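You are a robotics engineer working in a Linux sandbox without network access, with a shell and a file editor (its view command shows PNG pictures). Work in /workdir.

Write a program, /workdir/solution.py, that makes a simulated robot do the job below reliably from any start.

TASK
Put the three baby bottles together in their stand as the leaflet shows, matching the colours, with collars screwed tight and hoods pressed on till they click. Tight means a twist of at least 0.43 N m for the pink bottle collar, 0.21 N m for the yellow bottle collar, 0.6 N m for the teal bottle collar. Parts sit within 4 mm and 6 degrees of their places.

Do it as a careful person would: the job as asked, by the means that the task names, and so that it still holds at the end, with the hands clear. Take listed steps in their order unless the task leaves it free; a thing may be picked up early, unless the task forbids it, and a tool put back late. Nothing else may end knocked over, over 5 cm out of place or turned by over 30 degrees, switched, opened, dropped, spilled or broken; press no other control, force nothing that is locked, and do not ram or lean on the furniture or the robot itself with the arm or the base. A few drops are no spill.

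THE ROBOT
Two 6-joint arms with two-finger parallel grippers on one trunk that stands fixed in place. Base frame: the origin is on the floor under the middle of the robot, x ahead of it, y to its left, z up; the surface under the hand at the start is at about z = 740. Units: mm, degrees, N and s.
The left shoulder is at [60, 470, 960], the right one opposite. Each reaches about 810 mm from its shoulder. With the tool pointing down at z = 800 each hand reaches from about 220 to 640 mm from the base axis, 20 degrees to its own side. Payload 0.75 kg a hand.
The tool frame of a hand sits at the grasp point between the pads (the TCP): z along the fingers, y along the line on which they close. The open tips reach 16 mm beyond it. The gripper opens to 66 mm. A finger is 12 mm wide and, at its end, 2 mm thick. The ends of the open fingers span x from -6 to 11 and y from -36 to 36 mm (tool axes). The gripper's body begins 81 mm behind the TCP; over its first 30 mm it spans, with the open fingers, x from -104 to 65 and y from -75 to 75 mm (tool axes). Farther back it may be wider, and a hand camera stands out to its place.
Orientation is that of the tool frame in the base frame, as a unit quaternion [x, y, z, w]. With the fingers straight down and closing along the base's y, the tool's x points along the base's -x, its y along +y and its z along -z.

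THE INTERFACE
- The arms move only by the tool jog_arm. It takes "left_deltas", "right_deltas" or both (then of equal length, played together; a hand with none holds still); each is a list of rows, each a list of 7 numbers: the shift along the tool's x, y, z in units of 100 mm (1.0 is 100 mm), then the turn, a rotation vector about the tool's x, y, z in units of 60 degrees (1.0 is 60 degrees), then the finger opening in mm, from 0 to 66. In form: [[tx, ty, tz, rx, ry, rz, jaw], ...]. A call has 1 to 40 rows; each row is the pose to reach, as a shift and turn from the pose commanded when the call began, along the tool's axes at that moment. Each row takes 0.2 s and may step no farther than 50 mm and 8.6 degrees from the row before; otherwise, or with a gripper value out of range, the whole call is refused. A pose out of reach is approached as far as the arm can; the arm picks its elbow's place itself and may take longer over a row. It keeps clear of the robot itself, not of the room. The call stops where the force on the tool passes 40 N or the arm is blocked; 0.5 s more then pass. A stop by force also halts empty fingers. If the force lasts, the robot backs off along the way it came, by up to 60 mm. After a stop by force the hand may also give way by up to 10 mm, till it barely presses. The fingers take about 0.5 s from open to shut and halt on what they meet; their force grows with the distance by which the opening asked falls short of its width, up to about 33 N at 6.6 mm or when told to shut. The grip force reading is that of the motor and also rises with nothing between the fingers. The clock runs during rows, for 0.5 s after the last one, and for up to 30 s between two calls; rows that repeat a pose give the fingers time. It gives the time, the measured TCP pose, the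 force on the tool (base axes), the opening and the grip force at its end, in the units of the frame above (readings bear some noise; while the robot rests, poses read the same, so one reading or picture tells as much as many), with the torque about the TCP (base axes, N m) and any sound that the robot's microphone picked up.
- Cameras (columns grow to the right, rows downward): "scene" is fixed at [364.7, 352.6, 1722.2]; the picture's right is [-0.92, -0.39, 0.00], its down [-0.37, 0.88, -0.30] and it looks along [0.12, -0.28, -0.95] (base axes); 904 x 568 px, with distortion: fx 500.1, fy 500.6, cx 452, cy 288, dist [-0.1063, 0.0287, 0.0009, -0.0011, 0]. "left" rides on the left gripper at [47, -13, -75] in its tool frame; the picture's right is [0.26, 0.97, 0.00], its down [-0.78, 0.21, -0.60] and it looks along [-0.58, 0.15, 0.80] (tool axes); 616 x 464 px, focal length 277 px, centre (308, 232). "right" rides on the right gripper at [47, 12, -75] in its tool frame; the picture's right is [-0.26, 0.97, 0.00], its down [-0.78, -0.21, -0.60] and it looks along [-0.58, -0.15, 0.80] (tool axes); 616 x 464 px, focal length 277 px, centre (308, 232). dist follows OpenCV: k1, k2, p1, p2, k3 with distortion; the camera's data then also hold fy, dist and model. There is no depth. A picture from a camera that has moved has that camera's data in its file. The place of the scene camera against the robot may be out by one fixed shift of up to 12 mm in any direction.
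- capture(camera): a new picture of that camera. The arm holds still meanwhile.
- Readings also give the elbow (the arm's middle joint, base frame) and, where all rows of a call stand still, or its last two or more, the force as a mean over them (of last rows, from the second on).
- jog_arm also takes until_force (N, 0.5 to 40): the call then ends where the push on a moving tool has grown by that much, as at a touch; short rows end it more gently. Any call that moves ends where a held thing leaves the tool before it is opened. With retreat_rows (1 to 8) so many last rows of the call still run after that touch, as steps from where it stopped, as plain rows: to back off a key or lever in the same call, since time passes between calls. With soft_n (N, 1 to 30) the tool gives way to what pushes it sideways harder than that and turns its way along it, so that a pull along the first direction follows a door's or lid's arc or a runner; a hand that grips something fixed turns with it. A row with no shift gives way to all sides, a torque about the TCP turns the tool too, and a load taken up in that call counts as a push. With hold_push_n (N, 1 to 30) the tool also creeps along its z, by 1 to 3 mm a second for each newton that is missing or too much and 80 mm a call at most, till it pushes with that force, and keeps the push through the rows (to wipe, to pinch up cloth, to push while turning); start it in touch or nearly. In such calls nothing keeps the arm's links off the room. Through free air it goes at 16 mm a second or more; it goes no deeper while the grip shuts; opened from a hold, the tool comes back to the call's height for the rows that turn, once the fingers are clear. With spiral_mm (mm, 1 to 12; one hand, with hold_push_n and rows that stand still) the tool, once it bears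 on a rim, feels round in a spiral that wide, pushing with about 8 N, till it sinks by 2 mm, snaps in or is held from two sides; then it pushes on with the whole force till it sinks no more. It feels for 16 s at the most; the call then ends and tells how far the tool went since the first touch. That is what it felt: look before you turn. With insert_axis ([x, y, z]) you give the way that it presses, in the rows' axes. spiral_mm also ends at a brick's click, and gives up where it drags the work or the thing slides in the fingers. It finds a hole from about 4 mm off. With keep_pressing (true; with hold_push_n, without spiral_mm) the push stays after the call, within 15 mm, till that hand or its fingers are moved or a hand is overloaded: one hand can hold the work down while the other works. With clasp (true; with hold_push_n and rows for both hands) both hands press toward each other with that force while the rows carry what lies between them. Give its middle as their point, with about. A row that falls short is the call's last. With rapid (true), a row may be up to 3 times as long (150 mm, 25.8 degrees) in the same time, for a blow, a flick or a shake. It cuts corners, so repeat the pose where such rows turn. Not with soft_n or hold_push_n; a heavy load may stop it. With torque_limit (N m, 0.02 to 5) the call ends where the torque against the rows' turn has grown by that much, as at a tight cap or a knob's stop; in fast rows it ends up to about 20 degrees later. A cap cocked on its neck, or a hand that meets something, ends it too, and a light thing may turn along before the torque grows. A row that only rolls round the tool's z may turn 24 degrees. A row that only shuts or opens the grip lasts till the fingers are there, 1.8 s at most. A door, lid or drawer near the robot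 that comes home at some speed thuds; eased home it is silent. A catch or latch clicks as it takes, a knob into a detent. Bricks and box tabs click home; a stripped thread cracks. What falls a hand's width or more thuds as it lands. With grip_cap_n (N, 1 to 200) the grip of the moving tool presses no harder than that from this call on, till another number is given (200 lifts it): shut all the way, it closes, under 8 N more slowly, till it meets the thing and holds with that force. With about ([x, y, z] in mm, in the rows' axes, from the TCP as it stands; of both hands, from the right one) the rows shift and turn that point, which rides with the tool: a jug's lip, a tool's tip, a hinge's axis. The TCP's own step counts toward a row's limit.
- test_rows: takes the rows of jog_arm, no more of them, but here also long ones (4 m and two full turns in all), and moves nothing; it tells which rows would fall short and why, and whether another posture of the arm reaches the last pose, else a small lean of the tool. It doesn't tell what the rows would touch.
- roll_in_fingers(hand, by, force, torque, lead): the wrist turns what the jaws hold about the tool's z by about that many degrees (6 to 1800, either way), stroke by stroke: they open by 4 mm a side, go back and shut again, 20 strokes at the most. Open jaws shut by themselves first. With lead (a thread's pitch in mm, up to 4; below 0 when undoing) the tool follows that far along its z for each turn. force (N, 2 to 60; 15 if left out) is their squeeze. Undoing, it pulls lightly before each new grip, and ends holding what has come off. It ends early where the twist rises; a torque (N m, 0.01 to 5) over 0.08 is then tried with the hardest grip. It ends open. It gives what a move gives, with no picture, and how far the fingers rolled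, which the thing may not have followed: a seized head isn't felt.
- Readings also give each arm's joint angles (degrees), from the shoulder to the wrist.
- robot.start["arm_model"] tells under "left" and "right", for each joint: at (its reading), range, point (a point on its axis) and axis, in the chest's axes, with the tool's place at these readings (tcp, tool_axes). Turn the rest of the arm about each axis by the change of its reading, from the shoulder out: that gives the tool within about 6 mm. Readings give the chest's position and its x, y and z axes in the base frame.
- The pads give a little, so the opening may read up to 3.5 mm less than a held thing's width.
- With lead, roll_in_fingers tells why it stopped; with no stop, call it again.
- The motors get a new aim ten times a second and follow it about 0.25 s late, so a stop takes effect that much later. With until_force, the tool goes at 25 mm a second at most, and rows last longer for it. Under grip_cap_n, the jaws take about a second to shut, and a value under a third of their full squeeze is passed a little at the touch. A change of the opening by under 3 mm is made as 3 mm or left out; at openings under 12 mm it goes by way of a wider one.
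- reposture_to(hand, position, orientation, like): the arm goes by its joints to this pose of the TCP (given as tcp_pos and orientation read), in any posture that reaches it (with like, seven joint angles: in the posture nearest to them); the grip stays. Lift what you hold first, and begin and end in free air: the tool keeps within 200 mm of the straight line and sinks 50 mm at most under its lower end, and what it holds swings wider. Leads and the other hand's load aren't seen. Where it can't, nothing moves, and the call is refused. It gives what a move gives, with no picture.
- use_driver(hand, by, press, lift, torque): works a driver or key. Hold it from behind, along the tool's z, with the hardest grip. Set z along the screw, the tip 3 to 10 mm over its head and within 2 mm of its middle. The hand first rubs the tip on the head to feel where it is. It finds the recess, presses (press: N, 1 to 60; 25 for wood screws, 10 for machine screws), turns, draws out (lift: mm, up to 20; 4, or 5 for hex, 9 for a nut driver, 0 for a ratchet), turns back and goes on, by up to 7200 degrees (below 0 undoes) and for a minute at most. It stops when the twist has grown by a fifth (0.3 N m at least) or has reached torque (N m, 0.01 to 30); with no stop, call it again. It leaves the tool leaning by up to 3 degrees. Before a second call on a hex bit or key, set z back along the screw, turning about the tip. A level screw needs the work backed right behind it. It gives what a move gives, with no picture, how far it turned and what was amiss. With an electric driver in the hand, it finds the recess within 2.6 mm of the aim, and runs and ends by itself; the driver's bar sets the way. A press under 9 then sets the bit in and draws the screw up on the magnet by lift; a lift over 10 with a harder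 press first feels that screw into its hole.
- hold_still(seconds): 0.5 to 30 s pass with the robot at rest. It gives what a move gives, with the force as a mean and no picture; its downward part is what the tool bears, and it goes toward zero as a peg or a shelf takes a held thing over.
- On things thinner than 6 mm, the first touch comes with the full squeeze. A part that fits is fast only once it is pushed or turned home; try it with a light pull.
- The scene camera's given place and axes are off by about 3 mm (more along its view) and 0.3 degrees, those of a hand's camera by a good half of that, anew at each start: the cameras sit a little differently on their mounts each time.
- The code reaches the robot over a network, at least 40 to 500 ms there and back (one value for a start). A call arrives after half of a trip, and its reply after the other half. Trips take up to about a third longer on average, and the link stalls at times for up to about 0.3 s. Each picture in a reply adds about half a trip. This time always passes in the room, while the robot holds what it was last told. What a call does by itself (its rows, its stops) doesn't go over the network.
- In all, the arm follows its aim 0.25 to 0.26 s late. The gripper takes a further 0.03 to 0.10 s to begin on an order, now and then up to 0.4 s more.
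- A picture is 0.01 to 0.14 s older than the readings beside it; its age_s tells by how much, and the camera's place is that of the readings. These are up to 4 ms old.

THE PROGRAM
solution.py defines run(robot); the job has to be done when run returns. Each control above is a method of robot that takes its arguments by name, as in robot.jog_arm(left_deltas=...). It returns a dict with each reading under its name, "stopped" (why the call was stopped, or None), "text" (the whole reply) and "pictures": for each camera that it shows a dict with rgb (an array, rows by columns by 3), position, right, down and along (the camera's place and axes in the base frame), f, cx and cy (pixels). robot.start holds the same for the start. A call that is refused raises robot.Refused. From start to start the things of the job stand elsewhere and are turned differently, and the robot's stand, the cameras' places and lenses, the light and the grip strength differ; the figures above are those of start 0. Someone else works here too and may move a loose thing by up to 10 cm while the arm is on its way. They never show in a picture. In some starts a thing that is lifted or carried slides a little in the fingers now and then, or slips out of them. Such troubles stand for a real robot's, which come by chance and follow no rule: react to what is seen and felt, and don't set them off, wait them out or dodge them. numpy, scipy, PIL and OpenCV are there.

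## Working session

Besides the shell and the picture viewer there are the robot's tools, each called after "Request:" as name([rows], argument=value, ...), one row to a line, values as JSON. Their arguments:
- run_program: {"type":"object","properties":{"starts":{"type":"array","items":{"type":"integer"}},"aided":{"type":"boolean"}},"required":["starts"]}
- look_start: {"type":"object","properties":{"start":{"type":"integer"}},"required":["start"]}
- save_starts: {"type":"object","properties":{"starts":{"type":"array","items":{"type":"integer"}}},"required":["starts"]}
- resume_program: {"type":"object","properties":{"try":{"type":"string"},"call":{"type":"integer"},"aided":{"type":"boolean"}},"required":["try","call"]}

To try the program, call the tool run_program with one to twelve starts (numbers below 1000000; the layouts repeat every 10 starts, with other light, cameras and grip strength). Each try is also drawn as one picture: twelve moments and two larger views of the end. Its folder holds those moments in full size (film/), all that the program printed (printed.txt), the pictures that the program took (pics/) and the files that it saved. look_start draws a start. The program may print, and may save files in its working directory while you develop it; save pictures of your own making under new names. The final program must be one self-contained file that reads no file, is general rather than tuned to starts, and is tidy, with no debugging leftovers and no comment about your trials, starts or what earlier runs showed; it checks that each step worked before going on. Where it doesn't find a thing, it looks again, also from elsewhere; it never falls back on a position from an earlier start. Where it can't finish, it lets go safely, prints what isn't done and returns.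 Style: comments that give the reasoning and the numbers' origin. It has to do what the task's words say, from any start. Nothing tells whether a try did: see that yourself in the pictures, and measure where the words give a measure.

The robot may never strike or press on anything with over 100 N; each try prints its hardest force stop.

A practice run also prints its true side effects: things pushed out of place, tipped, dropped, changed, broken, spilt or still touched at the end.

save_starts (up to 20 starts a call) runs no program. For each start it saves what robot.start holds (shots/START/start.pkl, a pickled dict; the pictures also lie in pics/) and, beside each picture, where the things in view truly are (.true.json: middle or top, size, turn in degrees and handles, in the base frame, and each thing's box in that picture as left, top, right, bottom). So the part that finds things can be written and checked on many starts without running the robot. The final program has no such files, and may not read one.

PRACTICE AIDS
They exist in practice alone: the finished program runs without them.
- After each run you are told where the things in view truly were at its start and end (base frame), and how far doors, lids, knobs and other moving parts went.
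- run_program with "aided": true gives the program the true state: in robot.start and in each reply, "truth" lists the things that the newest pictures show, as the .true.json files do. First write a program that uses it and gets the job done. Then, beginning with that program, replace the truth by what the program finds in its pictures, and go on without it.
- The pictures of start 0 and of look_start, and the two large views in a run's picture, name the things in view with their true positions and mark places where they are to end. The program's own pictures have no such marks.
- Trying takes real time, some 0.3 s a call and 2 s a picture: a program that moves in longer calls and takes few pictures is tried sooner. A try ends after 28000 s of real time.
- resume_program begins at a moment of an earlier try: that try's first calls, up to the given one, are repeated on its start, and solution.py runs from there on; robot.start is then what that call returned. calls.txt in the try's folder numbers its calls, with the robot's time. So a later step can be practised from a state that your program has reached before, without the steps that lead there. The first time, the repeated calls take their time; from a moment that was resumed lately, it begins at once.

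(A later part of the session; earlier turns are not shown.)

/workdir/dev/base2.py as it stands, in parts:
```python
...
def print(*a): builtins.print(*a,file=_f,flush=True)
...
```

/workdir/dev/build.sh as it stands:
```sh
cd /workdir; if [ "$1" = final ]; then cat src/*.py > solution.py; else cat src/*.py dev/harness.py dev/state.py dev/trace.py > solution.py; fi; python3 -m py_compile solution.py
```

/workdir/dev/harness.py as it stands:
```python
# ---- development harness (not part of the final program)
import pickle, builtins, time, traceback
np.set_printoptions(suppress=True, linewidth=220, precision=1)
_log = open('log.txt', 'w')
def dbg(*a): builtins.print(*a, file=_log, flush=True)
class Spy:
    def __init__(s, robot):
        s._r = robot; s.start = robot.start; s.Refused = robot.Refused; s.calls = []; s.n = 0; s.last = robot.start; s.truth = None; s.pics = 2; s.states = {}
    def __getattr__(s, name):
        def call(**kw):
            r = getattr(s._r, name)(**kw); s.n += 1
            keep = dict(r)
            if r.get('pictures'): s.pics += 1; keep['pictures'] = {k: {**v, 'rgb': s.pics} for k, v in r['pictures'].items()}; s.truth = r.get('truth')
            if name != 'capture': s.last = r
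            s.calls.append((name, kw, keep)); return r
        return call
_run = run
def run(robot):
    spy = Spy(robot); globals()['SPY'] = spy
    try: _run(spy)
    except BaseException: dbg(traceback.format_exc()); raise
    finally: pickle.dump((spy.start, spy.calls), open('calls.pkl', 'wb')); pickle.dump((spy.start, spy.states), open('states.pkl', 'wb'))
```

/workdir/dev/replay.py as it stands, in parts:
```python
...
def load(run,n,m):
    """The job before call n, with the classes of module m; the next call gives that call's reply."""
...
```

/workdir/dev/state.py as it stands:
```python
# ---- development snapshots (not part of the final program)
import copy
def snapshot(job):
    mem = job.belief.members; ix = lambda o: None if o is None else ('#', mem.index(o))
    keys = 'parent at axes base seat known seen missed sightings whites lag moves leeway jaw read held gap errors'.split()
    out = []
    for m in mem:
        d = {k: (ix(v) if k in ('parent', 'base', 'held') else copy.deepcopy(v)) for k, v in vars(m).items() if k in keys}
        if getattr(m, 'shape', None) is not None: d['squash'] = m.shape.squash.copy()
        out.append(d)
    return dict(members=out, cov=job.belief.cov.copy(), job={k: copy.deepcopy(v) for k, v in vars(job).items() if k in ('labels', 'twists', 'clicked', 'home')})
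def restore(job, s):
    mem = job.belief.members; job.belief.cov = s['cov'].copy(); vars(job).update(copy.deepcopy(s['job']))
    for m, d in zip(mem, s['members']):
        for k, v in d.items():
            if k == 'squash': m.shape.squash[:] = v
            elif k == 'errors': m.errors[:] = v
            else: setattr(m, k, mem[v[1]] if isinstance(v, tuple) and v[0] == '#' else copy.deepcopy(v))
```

```bash
cd /workdir && cat src/f_world.py src/h_find.py
```

```text
# ----------------------------------------------------------------------------------------------------------- things

class Thing(Body):
    # For a search: the height and size of the patch of its paint that each kind shows from above.
    PATCHES = dict(tray=(10, (170, 260)), stand=(36, STAND_SIZE[:2]), bottle=(77, (36, 36)), teat=(12, (30, 30)),
                   collar=(15, (44, 44)), hood=(25, (44, 44)))
    # The tilts in degrees at which a part that has fallen over comes to rest; they follow from its outline.
    FALLEN = dict(bottle=(90,), teat=(113,), collar=(90, 180), hood=(91.5, 180))

    def __init__(self, belief, kind, paint, colour=None):
        shape = Tray() if kind == 'tray' else Stand() if kind == 'stand' else part_shape(kind, paint)
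        super().__init__(belief, f'{paint} {kind}' if paint in COLOURS else kind, shape, paint)
        self.kind, self.colour, self.part = kind, colour, isinstance(shape, Turned)
        self.skin = shape.skin(10)
        self.base = self.seat = None    # what it goes on, and where its own base then is in that one's frame
        self.known, self.seen, self.missed, self.sightings = False, False, False, 0

    @property
    def seated(self):
        return self.known and self.base is not None and self.parent is self.base

    def goal(self):
        at, axes = self.base.pose()
        return at + axes @ self.seat

    def fits(self, at, axes):
        """Whether this pose is in its place, by the task's 4 mm and 6 degrees; a collar may be screwed down."""
        off = at - self.goal()
        off[2] -= np.clip(off[2], -THREAD, 0) * (self.kind == 'collar')
        return norm(off) < 4 and axes[2, 2] > np.cos(6 * DEG)


class World:
    """The arms, the cameras and the things, kept up to date from pictures."""
    GOOD = .6                       # the share of a thing's expected edges that a picture must show
    SURPRISE = 6.                   # sigmas by which a fit may differ from what was believed

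    def __init__(self, robot):
        self.robot, self.belief = robot, Belief()
        self.left, self.right = self.arms = [Arm(robot, self.belief, name) for name in ('left', 'right')]
        for arm in self.arms:
            arm.camera = Camera(robot, self.belief, arm.name, arm)
        self.overhead = Camera(robot, self.belief, 'scene')
        self.trays = [Thing(self.belief, 'tray', 'tray') for _ in range(2)]
        self.stand = Thing(self.belief, 'stand', 'wood')
        self.bottles, self.teats, self.collars, self.hoods = (
            {colour: Thing(self.belief, kind, 'amber' if kind == 'teat' else colour, colour) for colour in COLOURS}
            for kind in ('bottle', 'teat', 'collar', 'hood'))
        self.labels = np.zeros((3, 3))
        self.home = None                # the stand's pose before the robot moved it
        self.twists, self.clicked = {}, set()       # by colour: the tight collars' twists, and the hoods that are home
        self.things = [member for member in self.belief.members if isinstance(member, Thing)]

    def solids(self):
        room = [(shape, np.zeros(3), np.eye(3), shape) for shape in (TABLE, PLATFORM)]
        return (room + [(thing.shape, *thing.pose(), thing) for thing in self.things if thing.known]
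                + self.left.solids() + self.right.solids())

    def floor(self, point):
        """The height of what a loose part rests on there."""
        for thing, height in ((self.stand, STAND_SIZE[2]), *((tray, TRAY_FLOOR) for tray in self.trays)):
            at, axes = thing.pose()
            if thing.known and (abs((point - at) @ axes) < thing.shape.half)[:2].all():
                return TABLE_Z + height
        return TABLE_Z

    def resting(self, thing, spot, yaw, tilt=0.):
        """The pose of a loose thing whose middle is over a spot."""
        axes = about_z(yaw) @ about_y(tilt)
        floor = self.floor(spot) if thing.part else TABLE_Z
        return np.r_[(spot - axes @ thing.shape.middle)[:2], floor - (thing.shape.corners @ axes[2]).min()], axes

    def photograph(self, camera):
        return View(camera, self.robot.capture(camera=camera.name)['pictures'][camera.name], self.solids)

    def relative(self, view, thing):
        """The thing's middle, and how the errors twist the thing about it as seen from the camera."""
        middle = thing.middle()
        return middle, thing.motion(middle) - view.camera.motion(middle)

    def update(self, view, things):
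        """Corrects the belief by those of the things that the picture shows where expected. Gives all fits.

        The largest go first, and each narrows the search for the next. The update is worked out anew from the
        same start each time, as the first corrections are too large to be linear.
        """
        belief, fits, taken = self.belief, {}, []
        prior, total = belief.cov, np.zeros(len(belief.cov))
        extents = {thing: edges.weights.sum() for thing in things if (edges := view.edges(thing, *thing.pose()))}
        queue = sorted(extents, key=lambda thing: (thing.name != 'finger', -extents[thing]))
        again = []
        while queue:
            thing = queue.pop(0)
            jac = self.relative(view, thing)[1]
            doubt = jac @ belief.cov @ jac.T
            fit = fits[thing] = view.fit(thing, *thing.pose(), doubt)
            if not fit:
                continue
            fit.good = fit.extent > 24 and fit.quality > self.GOOD and fit.surprise < self.SURPRISE
            if not fit.good:
                if thing not in again and len(taken) < len(extents) // 2:
                    again.append(thing)
                    queue.append(thing)
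                continue
            taken.append(fit)
            for _ in range(2 if len(taken) < 5 else 1):
                matrix, vector = np.zeros_like(prior), np.zeros_like(total)
                for other in taken:
                    middle, jac = self.relative(view, other.thing)
                    own, pull = view.evidence(other, *other.thing.pose(), middle)
                    blunt = np.linalg.inv(np.eye(6) + own @ view.vagueness(other.thing, middle))
                    matrix += jac.T @ blunt @ own @ jac
                    vector += jac.T @ blunt @ pull
                cov = np.linalg.solve(np.eye(len(prior)) + prior @ matrix, prior)
                step = cov @ (vector + matrix @ total) - total
                belief.cov, total = (cov + cov.T) / 2, total + step
                belief.nudge(step)
                view.refresh()
        return {thing: fit for thing, fit in fits.items() if fit}

    def spots(self, view, thing, fallen=False):
        """The likeliest places and yaws of a loose thing by its paint, leaving out what other things account for."""
        height, size = thing.PATCHES[thing.kind]
        spots = [(spot, yaw) for spot, yaw in view.spots(thing.paint, TABLE_Z + (25 if fallen else height), size)[:40]
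                 if not thing.part or view.trace(view.project(spot[None]))[2][0] in (None, TABLE, thing, *self.trays)]
        return spots[:8 if thing.kind == 'teat' else 4]

    def standing(self, view, thing):
        """Rough poses at which the picture may show the thing upright."""
        for spot, yaw in self.spots(view, thing):
            if thing.kind == 'bottle':
                spot = spot + 20 * unit((spot - view.eye) * [1, 1, 0])      # the band shows on the near side
            yield self.resting(thing, spot, yaw)

    def matches(self, view, thing, poses, shift, swing):
        """The good fits near these poses; the doubts are as for Body.loosen."""
        doubt = np.diag(np.r_[shift * np.ones(3), swing * np.full(3, DEG)] ** 2)
        for pose in poses:
            fit = view.fit(thing, *pose, doubt)
            if fit and fit.extent > 30 and fit.quality > self.GOOD:
                fit.quality *= view.fill(fit) if thing.part else 1
                if fit.quality > self.GOOD:
                    yield fit

    def taken(self, thing, at):
        return any(norm((at - other.point())[:2]) < (30 if thing.part else 100) for other in self.things
                   if other.known and other is not thing and other.part == thing.part)

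    def discover(self, view):
        """Searches for the things that are not yet borne out. Where two would fit one place, the better fit has it."""
        for part in (False, True):
            wanted = [thing for thing in self.things if thing.part == part
                      and (not thing.known or thing.missed and thing.sightings < 2)]
            fits = [fit for thing in wanted
                    for fit in self.matches(view, thing, self.standing(view, thing), (7, 7, 1), (.3, .3, 3))]
            found = []
            for fit in sorted(fits, key=lambda fit: -fit.quality):
                thing, (at, axes) = fit.thing, fit.pose
                if thing not in found and not self.taken(thing, at):
                    at, axes = self.resting(thing, at, heading(axes[:, 0]))
                    height = TRAY_FLOOR if part and self.floor(at) == TABLE_Z else .2   # its tray may not be known yet
                    found.append(thing.put(None, at, axes, (10, 10, height), (.05, .05, 0 if part else 3)))
                    thing.known, thing.sightings = True, 1
            view.refresh()
            view.fits |= self.update(view, found)

    def read_labels(self, view):
        """Adds up how much of each colour the stand's sides show at each well."""
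        at, axes = self.stand.pose()
        side = np.sign(axes[:, 1] @ (view.eye - at))
        patch = np.mgrid[-24:25:6, :1, 12:25:4].reshape(3, -1).T + [0, side * STAND_SIZE[1] / 2, 0]
        pixels = view.project(at + (self.stand.shape.wells[:, None] + patch) @ axes.T)
        _, paint, owners = (a.reshape(pixels.shape[:2]) for a in view.trace(pixels.reshape(-1, 2)))
        seen = view.shows(pixels) & (owners == self.stand) & (paint == PAINT['dark wood'])
        looks = view.sample(view.looks, pixels)
        for k, colour in enumerate(COLOURS):
            self.labels[:, k] += np.mean(seen * likeness(looks, PAINT[colour]), axis=1)

    def study(self, camera):
        """Updates all that a new picture shows, and notes what it should show but does not."""
        view = self.photograph(camera)
        known = [thing for thing in self.things if thing.known]
        fingers = camera.parent.fingers if camera.parent and camera.parent.gap > 40 else []
        view.fits = self.update(view, fingers + known)
        for thing in known:
            fit = view.fits.get(thing)
            if fit and not fit.good and fit.extent > 60:
                # Perhaps it has slid in the fingers, or been nudged.
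                doubt = np.diag(np.repeat([6, 6 * DEG if thing.parent else DEG], 3) ** 2)
                fit = view.fit(thing, *thing.pose(), doubt)
                if fit and fit.extent > 60 and fit.quality > self.GOOD + .15:
                    thing.loosen(*((6, 6) if thing.parent else ((6, 6, 0), (0, 0, 0 if thing.part else 3))))
                    view.fits |= self.update(view, [thing])
                thing.missed |= not view.fits[thing].good
            if thing in view.fits and view.fits[thing].good:
                thing.seen, thing.sightings = True, thing.sightings + 1
        return view

    def look(self, *cameras):
        """Gives the last camera's view."""
        for thing in self.things:
            thing.seen = thing.missed = False
        return [self.study(camera) for camera in cameras][-1]


# ---------------------------------------------------------------------------------------------------------- finding

class Finder(Mover):
    """Looks for things: for all of them at first, and later for one that has been moved or has fallen."""

    def survey(self):
        """Finds everything and gives each part its seat. The views from the hands also teach each arm its errors."""
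        for swing, tilt in ((35, 30), (10, 40), (55, 20)):
            self.discover(self.overview())
            for arm in self.arms:
                side = np.sign(arm.shoulder[1])
                ahead = np.r_[arm.shoulder[:2] + [450, -200 * side], TABLE_Z]       # the middle of this arm's field
                tray = min((tray.point() for tray in self.trays if tray.known and tray.point()[1] * side > 0),
                           key=lambda point: norm(point - ahead), default=ahead)
                stand = self.stand.point() if self.stand.known else ahead * [1, 0, 1]
                for target, off in ((tray, -swing), (tray, swing), (stand, swing / 2)):
                    self.inspect(arm, target + 30 * UP, arm.bearing(target) + side * off * DEG, tilt * DEG, 340)
                    view = self.look(arm.camera)
                    self.discover(view)
                    if self.stand.seen:
                        self.read_labels(view)
                self.park(arm)
            orders = sorted(permutations(range(3)), key=lambda order: -self.labels[order, range(3)].sum())
            best, second = (self.labels[order, range(3)].sum() for order in orders[:2])
            missing = [thing.name for thing in self.things if thing.sightings < 2 and thing.kind != 'tray']
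            missing += ['labels on the stand'] * int(best - second < .5)
            if not missing:
                return self.assign(self.stand.shape.wells[list(orders[0])])
        raise Failed('could not find: ' + ', '.join(missing))

    def assign(self, wells):
        """The seats: a teat's flange lies on the neck, a collar on the thread's start, a hood on the collar's step."""
        for colour, well in zip(COLOURS, wells):
            bottle, teat, collar = self.bottles[colour], self.teats[colour], self.collars[colour]
            for part, base, seat in ((bottle, self.stand, well + WELL_FLOOR * UP), (teat, bottle, 111 * UP),
                                     (collar, bottle, 113 * UP), (self.hoods[colour], collar, 14 * UP)):
                part.base, part.seat = base, seat

    def overview(self):
        for arm in self.arms:
            self.park(arm)
        return self.look(self.overhead)

    def watch(self, arm):
        """Has the idle hand's camera look on from its own side."""
        at, axes = self.stand.pose()
        yaw = (self.across(axes, arm.bearing(at)) + arm.bearing(at)) / 2
        self.inspect(arm, at + 140 * UP, yaw, 45 * DEG, 340, 900)

    @staticmethod
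    def across(axes, near):
        """Of the two headings across a stand with these axes, the one nearer to `near`."""
        return near + wrap(2 * (heading(axes[:, 1]) - near)) / 2

    def places(self, thing, last):
        """Where to look for a lost thing: where it was, where its paint shows from above, and then all over."""
        yield last
        yield np.r_[last[:2], TABLE_Z]
        spots = [spot for spot, _ in self.spots(self.overview(), thing, thing.part)]
        yield from sorted(spots, key=lambda spot: norm(spot - last))[:4]
        field = np.transpose(mesh((330, 600), (-390, -130, 130, 390), [TABLE_Z]))
        yield from field[np.argsort(norm(field - last))]

    def guesses(self, view, thing, last):
        """Rough poses of a lost thing: as it was, standing, fallen, or askew on its seat."""
        yield last
        for at, axes in self.standing(view, thing):
            yield at, axes @ about_z(np.pi * (axes[:, 0] @ last[1][:, 0] < 0))     # the stand's ends stay as they were
        if thing.part:
            yaws = np.arange(0, 360, 30) * DEG
            for spot, _ in self.spots(view, thing, fallen=True)[:3]:
                for tilt in thing.FALLEN[thing.kind]:
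                    yield from (self.resting(thing, spot, yaw, tilt * DEG) for yaw in yaws[:12 if tilt < 180 else 1])
            if thing.base is self.stand or thing.base.seated:
                yield from ((thing.goal() + height * UP, np.eye(3)) for height in (0, 8))
                mouth = thing.goal() + (22 if thing.kind == 'bottle' else 6) * UP
                yield from ((mouth, about_z(yaw) @ about_y(20 * DEG)) for yaw in yaws[::2])

    def confirm(self, arm, thing, place, last):
        """The pose near a place that pictures from two sides bear out best, or None."""
        if not self.inspect(arm, place, arm.bearing(place) - 30 * DEG, 20 * DEG, 290):
            return None
        view = self.look(arm.camera)
        fits = [fit for fit in self.matches(view, thing, self.guesses(view, thing, last), (8, 8, 2), (3, 3, 10))
                if norm((fit.pose[0] - place)[:2]) < 200]
        fits.sort(key=lambda fit: -fit.quality)
        if not fits:
            return None
        place = fits[0].pose[0]
        self.inspect(arm, place, arm.bearing(place) + 40 * DEG, 25 * DEG, 250)
        view = self.look(arm.camera)
        pairs = [(first.quality + second.quality, second) for first in fits[:8]
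                 for second in self.matches(view, thing, [first.pose], 2, 3)]
        return max(pairs, key=lambda pair: pair[0])[1].pose if pairs else None

    def settle(self, thing, at, axes):
        """Enters a thing that was found: on its seat or at rest where its pose is near to that, else as it is."""
        thing.known = True
        if not thing.part:
            return thing.put(None, *self.resting(thing, at, heading(axes[:, 0])), (4, 4, .2), (.05, .05, 2))
        if thing.fits(at, axes):
            return thing.put(thing.base, thing.seat + (at - thing.goal()) * UP, np.eye(3), (1, 1, 2), (2, 2, 0))
        for tilt in (0, *thing.FALLEN[thing.kind]):
            rest = self.resting(thing, at + axes @ thing.shape.middle, heading(axes[:, 2]), tilt * DEG)
            if norm(rest[0] - at) < 8 and rest[1][:, 2] @ axes[:, 2] > np.cos(12 * DEG):
                return thing.put(None, *rest, (3, 3, .3), (.5, .5, 3))
        return thing.put(None, at, axes, 3, 3)

    def find(self, thing):
        if thing.seated and not self.stand.seen:    # it may have gone along with the stand
            self.find(self.stand)
        last = thing.pose()
        thing.put(None, *last, 0, 0).known = False
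        for place in self.places(thing, thing.middle()):
            arm = min(self.arms, key=lambda arm: norm(place - arm.shoulder))
            self.park(self.other(arm))
            if pose := self.confirm(arm, thing, place, last):
                self.settle(thing, *pose)
                return self.look(arm.camera)
        raise Failed(f'the {thing.name} cannot be found', thing)
```

```bash
cd /workdir && sh dev/build.sh final && rm -rf tmp/src_041 && cp -r src tmp/src_041 && cp solution.py tmp/solution_041.py && grep -n "open(\|pickle\|import os\|truth" solution.py; tail -3 solution.py; md5sum solution.py
```

```text
def run(robot):
    Job(robot).run()
485bd18f8eaa2ae0003cf75ece51577f  solution.py
```

Request:
run_program(starts=[21340,22351,23362,24373,25384,26395,27406,28417,29428,30439])

```text
start 21340: the program ran to its end; ended at 1102 s after 558 calls; force stops 0; side effects: none; picture: runs/041_start21340/film.png
truly, at the start (base frame, mm): wooden bottle stand middle [478.0, 73.0, 758.0], turned -101.0 degrees; pink baby bottle middle [553.0, 382.0, 804.0], turned -97.0 degrees; bottle teat middle [458.0, 309.0, 766.0], turned -97.0 degrees; yellow baby bottle middle [637.0, 372.0, 804.0], turned -72.0 degrees; bottle teat middle [543.0, 299.0, 766.0], turned -97.0 degrees; teal baby bottle middle [468.0, 392.0, 804.0], turned -47.0 degrees; bottle teat middle [627.0, 289.0, 766.0], turned -97.0 degrees; pink bottle collar middle [605.0, -228.0, 755.0], turned -110.0 degrees; pink bottle hood middle [418.0, -244.0, 766.0], turned -110.0 degrees; yellow bottle collar middle [445.0, -169.0, 755.0], turned -110.0 degrees; yellow bottle hood middle [497.0, -274.0, 766.0], turned -110.0 degrees; teal bottle collar middle [525.0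, -199.0, 755.0], turned -110.0 degrees; teal bottle hood middle [577.0, -303.0, 766.0], turned -110.0 degrees; drying tray middle [511.0, -236.0, 747.0], turned -110.0 degrees; drying tray middle [548.0, 343.0, 747.0], turned -97.0 degrees
truly, at the end (base frame, mm): wooden bottle stand middle [480.0, 70.0, 758.0], turned -97.0 degrees; pink baby bottle middle [492.0, 156.0, 805.0], turned -178.0 degrees; yellow baby bottle middle [480.0, 71.0, 805.0], turned -126.0 degrees; teal baby bottle middle [469.0, -18.0, 805.0], turned -145.0 degrees; pink bottle collar middle [492.0, 156.0, 863.0], turned -134.0 degrees; pink bottle hood middle [492.0, 156.0, 888.0], turned -164.0 degrees; yellow bottle collar middle [480.0, 71.0, 863.0], turned 104.0 degrees; yellow bottle hood middle [480.0, 71.0, 888.0], turned 159.0 degrees; teal bottle collar middle [469.0, -18.0, 863.0], turned 140.0 degrees; teal bottle hood middle [469.0, -18.0, 888.0], turned -49.0 degrees; drying tray middle [548.0, 343.0, 747.0], turned -97.0 degrees; drying tray middle [511.0, -236.0, 747.0], turned -110.0 degrees
Done. Twists read: pink 0.70 N m, yellow 0.44 N m, teal 0.84 N m

start 22351: the program ran to its end; ended at 1382 s after 681 calls; force stops 0; side effects: none; picture: runs/041_start22351/film.png
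truly, at the start (base frame, mm): wooden bottle stand middle [504.0, 103.0, 758.0], turned -75.0 degrees; pink baby bottle middle [676.0, 413.0, 804.0], turned -104.0 degrees; bottle teat middle [574.0, 351.0, 766.0], turned -104.0 degrees; yellow baby bottle middle [759.0, 393.0, 804.0], turned -79.0 degrees; bottle teat middle [657.0, 331.0, 766.0], turned -104.0 degrees; teal baby bottle middle [594.0, 433.0, 804.0], turned -54.0 degrees; bottle teat middle [739.0, 311.0, 766.0], turned -104.0 degrees; pink bottle collar middle [518.0, -113.0, 755.0], turned -101.0 degrees; pink bottle hood middle [337.0, -160.0, 766.0], turned -101.0 degrees; yellow bottle collar middle [351.0, -82.0, 755.0], turned -101.0 degrees; yellow bottle hood middle [420.0, -176.0, 766.0], turned -101.0 degrees; teal bottle collar middle [435.0, -97.0, 755.0], turned -101.0 degrees; teal bottle hood middle [504.0, -192.0, 766.0], turned -101.0 degrees; drying tray middle [427.0, -137.0, 747.0], turned -101.0 degrees; drying tray middle [667.0, 374.0, 747.0], turned -104.0 degrees
truly, at the end (base frame, mm): wooden bottle stand middle [555.0, 121.0, 758.0], turned -69.0 degrees; pink baby bottle middle [525.0, 203.0, 805.0], turned 178.0 degrees; yellow baby bottle middle [555.0, 122.0, 805.0], turned 115.0 degrees; teal baby bottle middle [586.0, 37.0, 805.0], turned -162.0 degrees; pink bottle collar middle [525.0, 203.0, 863.0], turned -141.0 degrees; pink bottle hood middle [525.0, 203.0, 888.0], turned -149.0 degrees; yellow bottle collar middle [555.0, 122.0, 863.0], turned 111.0 degrees; yellow bottle hood middle [555.0, 122.0, 888.0], turned 162.0 degrees; teal bottle collar middle [586.0, 37.0, 863.0], turned -128.0 degrees; teal bottle hood middle [586.0, 37.0, 888.0], turned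 -54.0 degrees
Setback: the stand is not where it was
Done. Twists read: pink 0.83 N m, yellow 0.43 N m, teal 0.97 N m

start 23362: the program ran to its end; ended at 1132 s after 569 calls; force stops 0; side effects: none; picture: runs/041_start23362/film.png
truly, at the start (base frame, mm): wooden bottle stand middle [465.0, 84.0, 758.0], turned -80.0 degrees; pink baby bottle middle [632.0, 397.0, 804.0], turned -106.0 degrees; bottle teat middle [526.0, 341.0, 766.0], turned -106.0 degrees; yellow baby bottle middle [713.0, 373.0, 804.0], turned -81.0 degrees; bottle teat middle [608.0, 316.0, 766.0], turned -106.0 degrees; teal baby bottle middle [550.0, 421.0, 804.0], turned -56.0 degrees; bottle teat middle [689.0, 292.0, 766.0], turned -106.0 degrees; pink bottle collar middle [653.0, -163.0, 755.0], turned -93.0 degrees; pink bottle hood middle [479.0, -234.0, 766.0], turned -93.0 degrees; yellow bottle collar middle [483.0, -154.0, 755.0], turned -93.0 degrees; yellow bottle hood middle [564.0, -239.0, 766.0], turned -93.0 degrees; teal bottle collar middle [568.0, -159.0, 755.0], turned -93.0 degrees; teal bottle hood middle [649.0, -243.0, 766.0], turned -93.0 degrees; drying tray middle [566.0, -199.0, 747.0], turned -93.0 degrees; drying tray middle [620.0, 359.0, 747.0], turned -106.0 degrees
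truly, at the end (base frame, mm): wooden bottle stand middle [458.0, 84.0, 758.0], turned -78.0 degrees; pink baby bottle middle [441.0, 170.0, 805.0], turned 171.0 degrees; yellow baby bottle middle [458.0, 85.0, 805.0], turned 130.0 degrees; teal baby bottle middle [474.0, -3.0, 805.0], turned -153.0 degrees; pink bottle collar middle [441.0, 170.0, 863.0], turned -104.0 degrees; pink bottle hood middle [441.0, 170.0, 888.0], turned -39.0 degrees; yellow bottle collar middle [458.0, 85.0, 863.0], turned -137.0 degrees; yellow bottle hood middle [458.0, 85.0, 888.0], turned -168.0 degrees; teal bottle collar middle [474.0, -3.0, 863.0], turned -158.0 degrees; teal bottle hood middle [474.0, -3.0, 888.0], turned -96.0 degrees
Done. Twists read: pink 0.72 N m, yellow 0.48 N m, teal 0.85 N m

start 24373: the program ran to its end; ended at 1005 s after 539 calls; force stops 0; side effects: none; picture: runs/041_start24373/film.png
truly, at the start (base frame, mm): wooden bottle stand middle [544.0, 85.0, 758.0], turned -82.0 degrees; pink baby bottle middle [450.0, 420.0, 804.0], turned -77.0 degrees; bottle teat middle [386.0, 319.0, 766.0], turned -77.0 degrees; yellow baby bottle middle [533.0, 439.0, 804.0], turned -52.0 degrees; bottle teat middle [469.0, 338.0, 766.0], turned -77.0 degrees; teal baby bottle middle [367.0, 401.0, 804.0], turned -27.0 degrees; bottle teat middle [552.0, 357.0, 766.0], turned -77.0 degrees; pink bottle collar middle [625.0, -167.0, 755.0], turned -80.0 degrees; pink bottle hood middle [471.0, -275.0, 766.0], turned -80.0 degrees; yellow bottle collar middle [457.0, -196.0, 755.0], turned -80.0 degrees; yellow bottle hood middle [554.0, -260.0, 766.0], turned -80.0 degrees; teal bottle collar middle [541.0, -181.0, 755.0], turned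 -80.0 degrees; teal bottle hood middle [638.0, -246.0, 766.0], turned -80.0 degrees; drying tray middle [459.0, 381.0, 747.0], turned -77.0 degrees; drying tray middle [548.0, -221.0, 747.0], turned -80.0 degrees
truly, at the end (base frame, mm): wooden bottle stand middle [532.0, 90.0, 758.0], turned -84.0 degrees; pink baby bottle middle [525.0, 177.0, 805.0], turned 176.0 degrees; yellow baby bottle middle [533.0, 89.0, 805.0], turned 172.0 degrees; teal baby bottle middle [540.0, 1.0, 805.0], turned 6.0 degrees; pink bottle collar middle [525.0, 177.0, 863.0], turned -74.0 degrees; pink bottle hood middle [525.0, 177.0, 888.0], turned -5.0 degrees; yellow bottle collar middle [533.0, 89.0, 863.0], turned -103.0 degrees; yellow bottle hood middle [533.0, 89.0, 888.0], turned -157.0 degrees; teal bottle collar middle [540.0, 1.0, 863.0], turned -172.0 degrees; teal bottle hood middle [540.0, 1.0, 888.0], turned -140.0 degrees; drying tray middle [459.0, 381.0, 747.0], turned -77.0 degrees
Done. Twists read: pink 0.66 N m, yellow 0.50 N m, teal 0.97 N m

start 25384: the program ran to its end; ended at 969 s after 507 calls; force stops 0; side effects: none; picture: runs/041_start25384/film.png
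truly, at the start (base frame, mm): wooden bottle stand middle [589.0, 108.0, 758.0], turned -98.0 degrees; pink baby bottle middle [541.0, 413.0, 804.0], turned -102.0 degrees; bottle teat middle [440.0, 350.0, 766.0], turned -102.0 degrees; yellow baby bottle middle [624.0, 395.0, 804.0], turned -77.0 degrees; bottle teat middle [523.0, 331.0, 766.0], turned -102.0 degrees; teal baby bottle middle [458.0, 432.0, 804.0], turned -52.0 degrees; bottle teat middle [606.0, 313.0, 766.0], turned -102.0 degrees; pink bottle collar middle [653.0, -167.0, 755.0], turned -105.0 degrees; pink bottle hood middle [468.0, -199.0, 766.0], turned -105.0 degrees; yellow bottle collar middle [489.0, -122.0, 755.0], turned -105.0 degrees; yellow bottle hood middle [550.0, -222.0, 766.0], turned -105.0 degrees; teal bottle collar middle [571.0, -144.0, 755.0], turned -105.0 degrees; teal bottle hood middle [632.0, -244.0, 766.0], turned -105.0 degrees; drying tray middle [533.0, 374.0, 747.0], turned -102.0 degrees; drying tray middle [561.0, -183.0, 747.0], turned -105.0 degrees
truly, at the end (base frame, mm): wooden bottle stand middle [583.0, 120.0, 758.0], turned -100.0 degrees; pink baby bottle middle [599.0, 206.0, 805.0], turned 171.0 degrees; yellow baby bottle middle [582.0, 119.0, 805.0], turned 146.0 degrees; teal baby bottle middle [567.0, 33.0, 805.0], turned 166.0 degrees; pink bottle collar middle [599.0, 206.0, 863.0], turned -132.0 degrees; pink bottle hood middle [599.0, 206.0, 888.0], turned -54.0 degrees; yellow bottle collar middle [582.0, 119.0, 863.0], turned 178.0 degrees; yellow bottle hood middle [582.0, 119.0, 888.0], turned -139.0 degrees; teal bottle collar middle [567.0, 33.0, 863.0], turned 135.0 degrees; teal bottle hood middle [567.0, 33.0, 888.0], turned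 -158.0 degrees; drying tray middle [533.0, 374.0, 747.0], turned -102.0 degrees
Done. Twists read: pink 0.71 N m, yellow 0.44 N m, teal 0.85 N m

start 26395: the program ran to its end; ended at 1083 s after 576 calls; force stops 0; side effects: none; picture: runs/041_start26395/film.png
truly, at the start (base frame, mm): wooden bottle stand middle [564.0, 130.0, 758.0], turned -93.0 degrees; pink baby bottle middle [648.0, 410.0, 804.0], turned -96.0 degrees; bottle teat middle [554.0, 336.0, 766.0], turned -96.0 degrees; yellow baby bottle middle [732.0, 401.0, 804.0], turned -71.0 degrees; bottle teat middle [639.0, 326.0, 766.0], turned -96.0 degrees; teal baby bottle middle [563.0, 419.0, 804.0], turned -46.0 degrees; bottle teat middle [723.0, 317.0, 766.0], turned -96.0 degrees; pink bottle collar middle [546.0, -126.0, 755.0], turned -100.0 degrees; pink bottle hood middle [364.0, -174.0, 766.0], turned -100.0 degrees; yellow bottle collar middle [379.0, -95.0, 755.0], turned -100.0 degrees; yellow bottle hood middle [448.0, -189.0, 766.0], turned -100.0 degrees; teal bottle collar middle [462.0, -110.0, 755.0], turned -100.0 degrees; teal bottle hood middle [532.0, -204.0, 766.0], turned -100.0 degrees; drying tray middle [455.0, -150.0, 747.0], turned -100.0 degrees; drying tray middle [643.0, 370.0, 747.0], turned -96.0 degrees
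truly, at the end (base frame, mm): wooden bottle stand middle [557.0, 136.0, 758.0], turned -94.0 degrees; pink baby bottle middle [564.0, 224.0, 805.0], turned 178.0 degrees; yellow baby bottle middle [557.0, 137.0, 805.0], turned 98.0 degrees; teal baby bottle middle [549.0, 48.0, 805.0], turned -163.0 degrees; pink bottle collar middle [564.0, 224.0, 863.0], turned -135.0 degrees; pink bottle hood middle [564.0, 224.0, 888.0], turned -153.0 degrees; yellow bottle collar middle [557.0, 137.0, 863.0], turned 102.0 degrees; yellow bottle hood middle [557.0, 137.0, 888.0], turned 155.0 degrees; teal bottle collar middle [549.0, 48.0, 863.0], turned 170.0 degrees; teal bottle hood middle [549.0, 48.0, 888.0], turned -72.0 degrees
Done. Twists read: pink 0.73 N m, yellow 0.54 N m, teal 0.83 N m

start 27406: the program ran to its end; ended at 962 s after 510 calls; force stops 0; side effects: none; picture: runs/041_start27406/film.png
truly, at the start (base frame, mm): wooden bottle stand middle [485.0, 16.0, 758.0], turned -102.0 degrees; pink baby bottle middle [606.0, 304.0, 804.0], turned -101.0 degrees; bottle teat middle [507.0, 237.0, 766.0], turned -101.0 degrees; yellow baby bottle middle [689.0, 288.0, 804.0], turned -76.0 degrees; bottle teat middle [590.0, 221.0, 766.0], turned -101.0 degrees; teal baby bottle middle [522.0, 320.0, 804.0], turned -51.0 degrees; bottle teat middle [674.0, 205.0, 766.0], turned -101.0 degrees; pink bottle collar middle [604.0, -230.0, 755.0], turned -87.0 degrees; pink bottle hood middle [439.0, -320.0, 766.0], turned -87.0 degrees; yellow bottle collar middle [434.0, -240.0, 755.0], turned -87.0 degrees; yellow bottle hood middle [524.0, -315.0, 766.0], turned -87.0 degrees; teal bottle collar middle [519.0, -235.0, 755.0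], turned -87.0 degrees; teal bottle hood middle [609.0, -310.0, 766.0], turned -87.0 degrees; drying tray middle [521.0, -275.0, 747.0], turned -87.0 degrees
truly, at the end (base frame, mm): wooden bottle stand middle [480.0, 16.0, 758.0], turned -103.0 degrees; pink baby bottle middle [501.0, 102.0, 805.0], turned 175.0 degrees; yellow baby bottle middle [481.0, 18.0, 805.0], turned 113.0 degrees; teal baby bottle middle [459.0, -70.0, 805.0], turned -135.0 degrees; pink bottle collar middle [501.0, 102.0, 863.0], turned -61.0 degrees; pink bottle hood middle [501.0, 102.0, 888.0], turned -14.0 degrees; yellow bottle collar middle [481.0, 18.0, 863.0], turned -117.0 degrees; yellow bottle hood middle [481.0, 18.0, 888.0], turned -175.0 degrees; teal bottle collar middle [459.0, -70.0, 863.0], turned -176.0 degrees; teal bottle hood middle [459.0, -70.0, 888.0], turned -147.0 degrees; drying tray middle [521.0, -275.0, 747.0], turned -87.0 degrees
Done. Twists read: pink 0.76 N m, yellow 0.45 N m, teal 0.86 N m

start 28417: the program ran to its end; ended at 1118 s after 547 calls; force stops 0; side effects: none; picture: runs/041_start28417/film.png
truly, at the start (base frame, mm): wooden bottle stand middle [521.0, 39.0, 758.0], turned -102.0 degrees; pink baby bottle middle [631.0, 350.0, 804.0], turned -111.0 degrees; bottle teat middle [522.0, 301.0, 766.0], turned -111.0 degrees; yellow baby bottle middle [711.0, 320.0, 804.0], turned -86.0 degrees; bottle teat middle [602.0, 271.0, 766.0], turned -111.0 degrees; teal baby bottle middle [552.0, 380.0, 804.0], turned -61.0 degrees; bottle teat middle [681.0, 241.0, 766.0], turned -111.0 degrees; pink bottle collar middle [593.0, -229.0, 755.0], turned -80.0 degrees; pink bottle hood middle [440.0, -337.0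, 766.0], turned -80.0 degrees; yellow bottle collar middle [426.0, -258.0, 755.0], turned -80.0 degrees; yellow bottle hood middle [523.0, -322.0, 766.0], turned -80.0 degrees; teal bottle collar middle [510.0, -243.0, 755.0], turned -80.0 degrees; teal bottle hood middle [607.0, -307.0, 766.0], turned -80.0 degrees
truly, at the end (base frame, mm): wooden bottle stand middle [517.0, 39.0, 758.0], turned -102.0 degrees; pink baby bottle middle [536.0, 124.0, 805.0], turned 163.0 degrees; yellow baby bottle middle [516.0, 38.0, 805.0], turned 93.0 degrees; teal baby bottle middle [497.0, -47.0, 805.0], turned -157.0 degrees; pink bottle collar middle [536.0, 124.0, 863.0], turned -64.0 degrees; pink bottle hood middle [536.0, 124.0, 888.0], turned -5.0 degrees; yellow bottle collar middle [516.0, 38.0, 863.0], turned -109.0 degrees; yellow bottle hood middle [516.0, 38.0, 888.0], turned -176.0 degrees; teal bottle collar middle [497.0, -47.0, 863.0], turned -177.0 degrees; teal bottle hood middle [497.0, -47.0, 888.0], turned -147.0 degrees; drying tray middle [517.0, -283.0, 747.0], turned -80.0 degrees
Done. Twists read: pink 0.71 N m, yellow 0.52 N m, teal 0.98 N m

start 29428: the program ran to its end; ended at 1262 s after 544 calls; force stops 0; side effects: none; picture: runs/041_start29428/film.png
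truly, at the start (base frame, mm): wooden bottle stand middle [555.0, 125.0, 758.0], turned -107.0 degrees; pink baby bottle middle [482.0, 440.0, 804.0], turned -99.0 degrees; bottle teat middle [385.0, 370.0, 766.0], turned -99.0 degrees; yellow baby bottle middle [566.0, 426.0, 804.0], turned -74.0 degrees; bottle teat middle [468.0, 357.0, 766.0], turned -99.0 degrees; teal baby bottle middle [398.0, 453.0, 804.0], turned -49.0 degrees; bottle teat middle [552.0, 343.0, 766.0], turned -99.0 degrees; pink bottle collar middle [655.0, -164.0, 755.0], turned -102.0 degrees; pink bottle hood middle [472.0, -206.0, 766.0], turned -102.0 degrees; yellow bottle collar middle [489.0, -127.0, 755.0], turned -102.0 degrees; yellow bottle hood middle [555.0, -224.0, 766.0], turned -102.0 degrees; teal bottle collar middle [572.0, -146.0, 755.0], turned -102.0 degrees; teal bottle hood middle [638.0, -242.0, 766.0], turned -102.0 degrees; drying tray middle [563.0, -185.0, 747.0], turned -102.0 degrees; drying tray middle [476.0, 400.0, 747.0], turned -99.0 degrees
truly, at the end (base frame, mm): wooden bottle stand middle [559.0, 126.0, 758.0], turned -107.0 degrees; pink baby bottle middle [586.0, 209.0, 805.0], turned 157.0 degrees; yellow baby bottle middle [560.0, 125.0, 805.0], turned 142.0 degrees; teal baby bottle middle [532.0, 42.0, 805.0], turned 144.0 degrees; pink bottle collar middle [586.0, 209.0, 863.0], turned -123.0 degrees; pink bottle hood middle [586.0, 209.0, 888.0], turned -57.0 degrees; yellow bottle collar middle [560.0, 125.0, 863.0], turned 175.0 degrees; yellow bottle hood middle [560.0, 125.0, 888.0], turned -144.0 degrees; teal bottle collar middle [532.0, 42.0, 863.0], turned 146.0 degrees; teal bottle hood middle [532.0, 42.0, 888.0], turned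 -145.0 degrees; drying tray middle [476.0, 400.0, 747.0], turned -99.0 degrees
Done. Twists read: pink 0.67 N m, yellow 0.55 N m, teal 0.85 N m

start 30439: the program ran to its end; ended at 1170 s after 597 calls; force stops 0; side effects: none; picture: runs/041_start30439/film.png
truly, at the start (base frame, mm): wooden bottle stand middle [496.0, 23.0, 758.0], turned -128.0 degrees; pink baby bottle middle [592.0, 313.0, 804.0], turned -107.0 degrees; bottle teat middle [486.0, 258.0, 766.0], turned -107.0 degrees; yellow baby bottle middle [673.0, 288.0, 804.0], turned -82.0 degrees; bottle teat middle [567.0, 233.0, 766.0], turned -107.0 degrees; teal baby bottle middle [511.0, 338.0, 804.0], turned -57.0 degrees; bottle teat middle [648.0, 208.0, 766.0], turned -107.0 degrees; pink bottle collar middle [610.0, -231.0, 755.0], turned -90.0 degrees; pink bottle hood middle [441.0, -312.0, 766.0], turned -90.0 degrees; yellow bottle collar middle [440.0, -232.0, 755.0], turned -90.0 degrees; yellow bottle hood middle [526.0, -311.0, 766.0], turned -90.0 degrees; teal bottle collar middle [525.0, -231.0, 755.0], turned -90.0 degrees; teal bottle hood middle [611.0, -311.0, 766.0], turned -90.0 degrees
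truly, at the end (base frame, mm): wooden bottle stand middle [475.0, 24.0, 758.0], turned -133.0 degrees; pink baby bottle middle [536.0, 88.0, 805.0], turned -93.0 degrees; yellow baby bottle middle [474.0, 23.0, 805.0], turned 2.0 degrees; teal baby bottle middle [414.0, -42.0, 805.0], turned -108.0 degrees; pink bottle collar middle [536.0, 88.0, 863.0], turned 1.0 degrees; pink bottle hood middle [536.0, 88.0, 888.0], turned 74.0 degrees; yellow bottle collar middle [474.0, 23.0, 863.0], turned -6.0 degrees; yellow bottle hood middle [474.0, 23.0, 888.0], turned 48.0 degrees; teal bottle collar middle [414.0, -42.0, 863.0], turned -91.0 degrees; teal bottle hood middle [414.0, -42.0, 888.0], turned -66.0 degrees; drying tray middle [525.0, -271.0, 747.0], turned -90.0 degrees
Setback: the teat has to be gripped anew
Setback: the right arm was stopped: out of reach
Done. Twists read: pink 0.66 N m, yellow 0.45 N m, teal 0.84 N m
```

```bash
cd /workdir && ls runs/041_start22351 | head; ls runs/041_start22351/pics | grep -v json | head -40 | tr '\n' ' '; echo; head -50 runs/041_start22351/calls.txt | cut -c1-170
```

```text
calls.txt
film
film.png
pics
printed.txt
solution.py
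000_left.png 000_right.png 000_scene.png 004_scene.png 007_left.png 010_left.png 012_left.png 016_right.png 019_right.png 021_right.png 026_left.png 028_left.png 031_left.png 032_left.png 035_left.png 046_left.png 047_scene.png 051_left.png 054_left.png 060_left.png 061_right.png 065_left.png 066_right.png 069_left.png 070_right.png 073_left.png 074_right.png 077_left.png 079_left.png 087_left.png 088_right.png 090_left.png 091_right.png 094_left.png 095_right.png 098_left.png 099_right.png 102_left.png 104_left.png 110_left.png 
1 3.6 s jog_arm
2 8.5 s jog_arm
3 8.8 s capture
4 14.7 s jog_arm
5 15.0 s capture
6 19.7 s jog_arm
7 20.0 s capture
8 23.5 s jog_arm
9 24.1 s capture
10 28.9 s jog_arm
11 33.6 s jog_arm
12 33.9 s capture
13 39.1 s jog_arm
14 39.4 s capture
15 42.6 s jog_arm
16 42.9 s capture
17 49.7 s jog_arm
18 55.0 s jog_arm
19 55.3 s capture
20 57.9 s jog_arm
21 58.2 s capture
22 62.8 s jog_arm
23 63.1 s capture
24 63.8 s capture
25 68.6 s jog_arm
26 68.9 s capture
27 71.4 s jog_arm
28 73.0 s jog_arm
29 78.6 s jog_arm
30 84.0 s jog_arm
31 85.7 s jog_arm
32 87.7 s jog_arm
33 91.1 s jog_arm
34 91.4 s capture
35 92.1 s capture
36 97.8 s jog_arm
37 102.1 s jog_arm
38 102.4 s capture
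39 105.5 s jog_arm
40 105.8 s capture
41 107.7 s jog_arm
42 109.8 s jog_arm
43 111.9 s jog_arm
44 116.2 s jog_arm
45 116.5 s capture
46 117.2 s capture
47 119.6 s jog_arm
48 121.4 s jog_arm
49 121.7 s capture
50 122.3 s capture
```

View /workdir/runs/041_start22351/film.png

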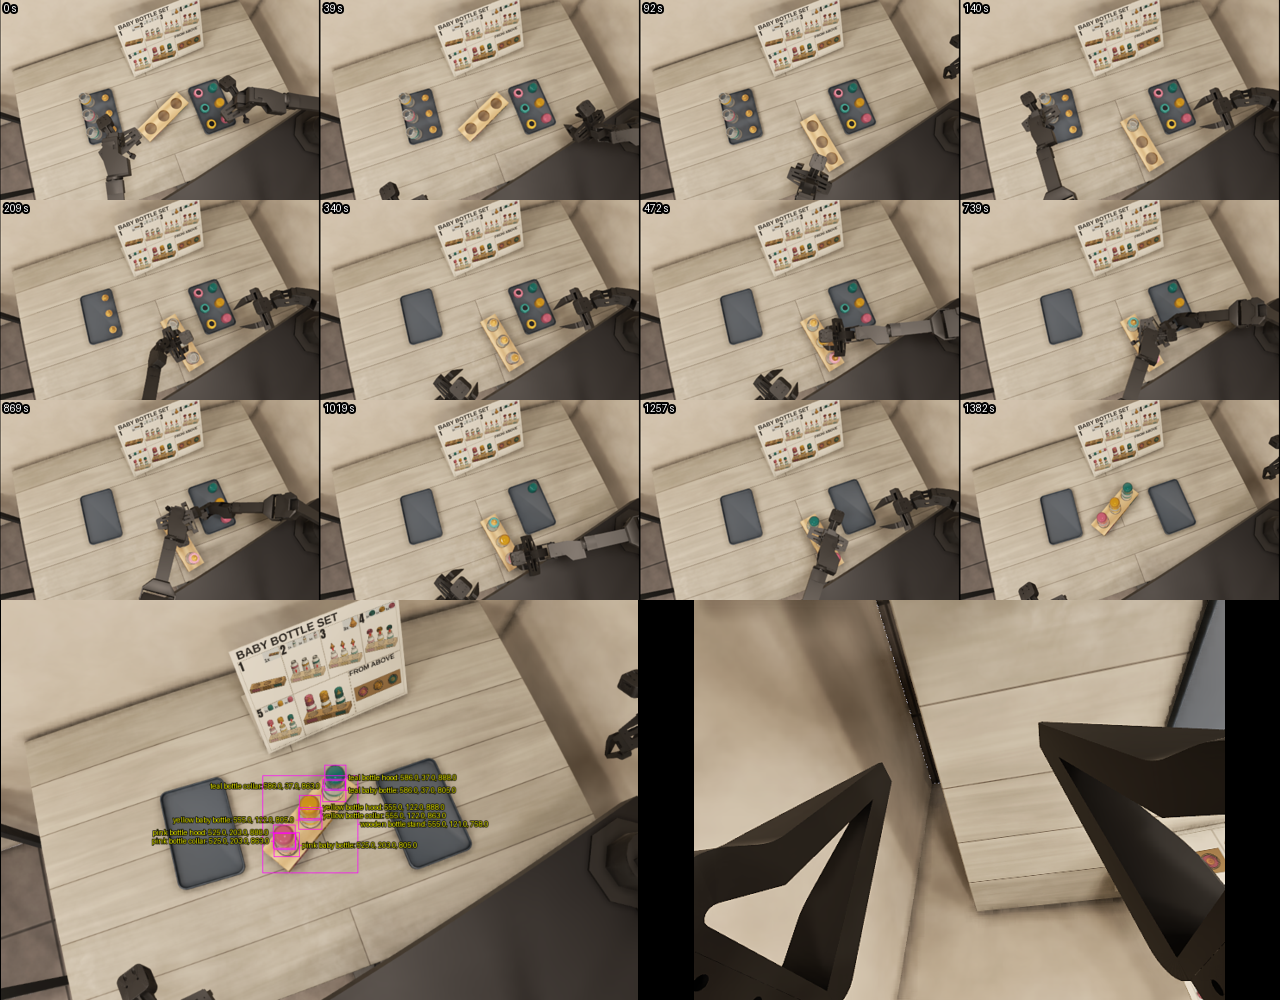

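```bash
cd /workdir/runs/041_start22351 && ls -la --time-style=full-iso pics | grep png | head -24 | awk '{print $7,$9}' | tr '\n' ';'; echo; for f in 012_left 021_right 026_left 028_left 031_left 032_left 035_left 046_left; do python3 -c "
import json;d=json.load(open('pics/$f.json'));print('$f',{k:d[k] for k in d if k in('position','clock','time','age_s')})"; done; python3 - <<'EOF'
from PIL import Image
fs=['004_scene','012_left','026_left','028_left','031_left','032_left','035_left','046_left','047_scene']
W,H=420,300
im=Image.new('RGB',(3*W,3*H))
for i,f in enumerate(fs): im.paste(Image.open(f'pics/{f}.png').resize((W,H)),(i%3*W,i//3*H))
im.save('/workdir/tmp/s22351.png')
EOF
ls pics | grep scene | grep png | tr '\n' ' '; cat printed.txt
```

```text
00:00:00.000000000 000_left.png;00:00:00.000000000 000_right.png;00:00:00.000000000 000_scene.png;00:00:00.000000000 004_scene.png;00:00:00.000000000 007_left.png;00:00:00.000000000 010_left.png;00:00:00.000000000 012_left.png;00:00:00.000000000 016_right.png;00:00:00.000000000 019_right.png;00:00:00.000000000 021_right.png;00:00:00.000000000 026_left.png;00:00:00.000000000 028_left.png;00:00:00.000000000 031_left.png;00:00:00.000000000 032_left.png;00:00:00.000000000 035_left.png;00:00:00.000000000 046_left.png;00:00:00.000000000 047_scene.png;00:00:00.000000000 051_left.png;00:00:00.000000000 054_left.png;00:00:00.000000000 060_left.png;00:00:00.000000000 061_right.png;00:00:00.000000000 065_left.png;00:00:00.000000000 066_right.png;00:00:00.000000000 069_left.png;
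012_left {'position': [287.4, 196.6, 1016.1], 'age_s': 0.03}
021_right {'position': [304.3, -24.2, 1016.1], 'age_s': 0.02}
026_left {'position': [427.8, 216.7, 902.4], 'age_s': 0.032}
028_left {'position': [452.2, 255.7, 996.3], 'age_s': 0.025}
031_left {'position': [370.4, 99.7, 980.6], 'age_s': 0.019}
032_left {'position': [370.4, 99.7, 980.6], 'age_s': 0.024}
035_left {'position': [476.5, 218.6, 899.3], 'age_s': 0.037}
046_left {'position': [227.8, 258.5, 1016.6], 'age_s': 0.027}
000_scene.png 004_scene.png 047_scene.png 713_scene.png 731_scene.png Setback: the stand is not where it was
Done. Twists read: pink 0.83 N m, yellow 0.43 N m, teal 0.97 N m
```

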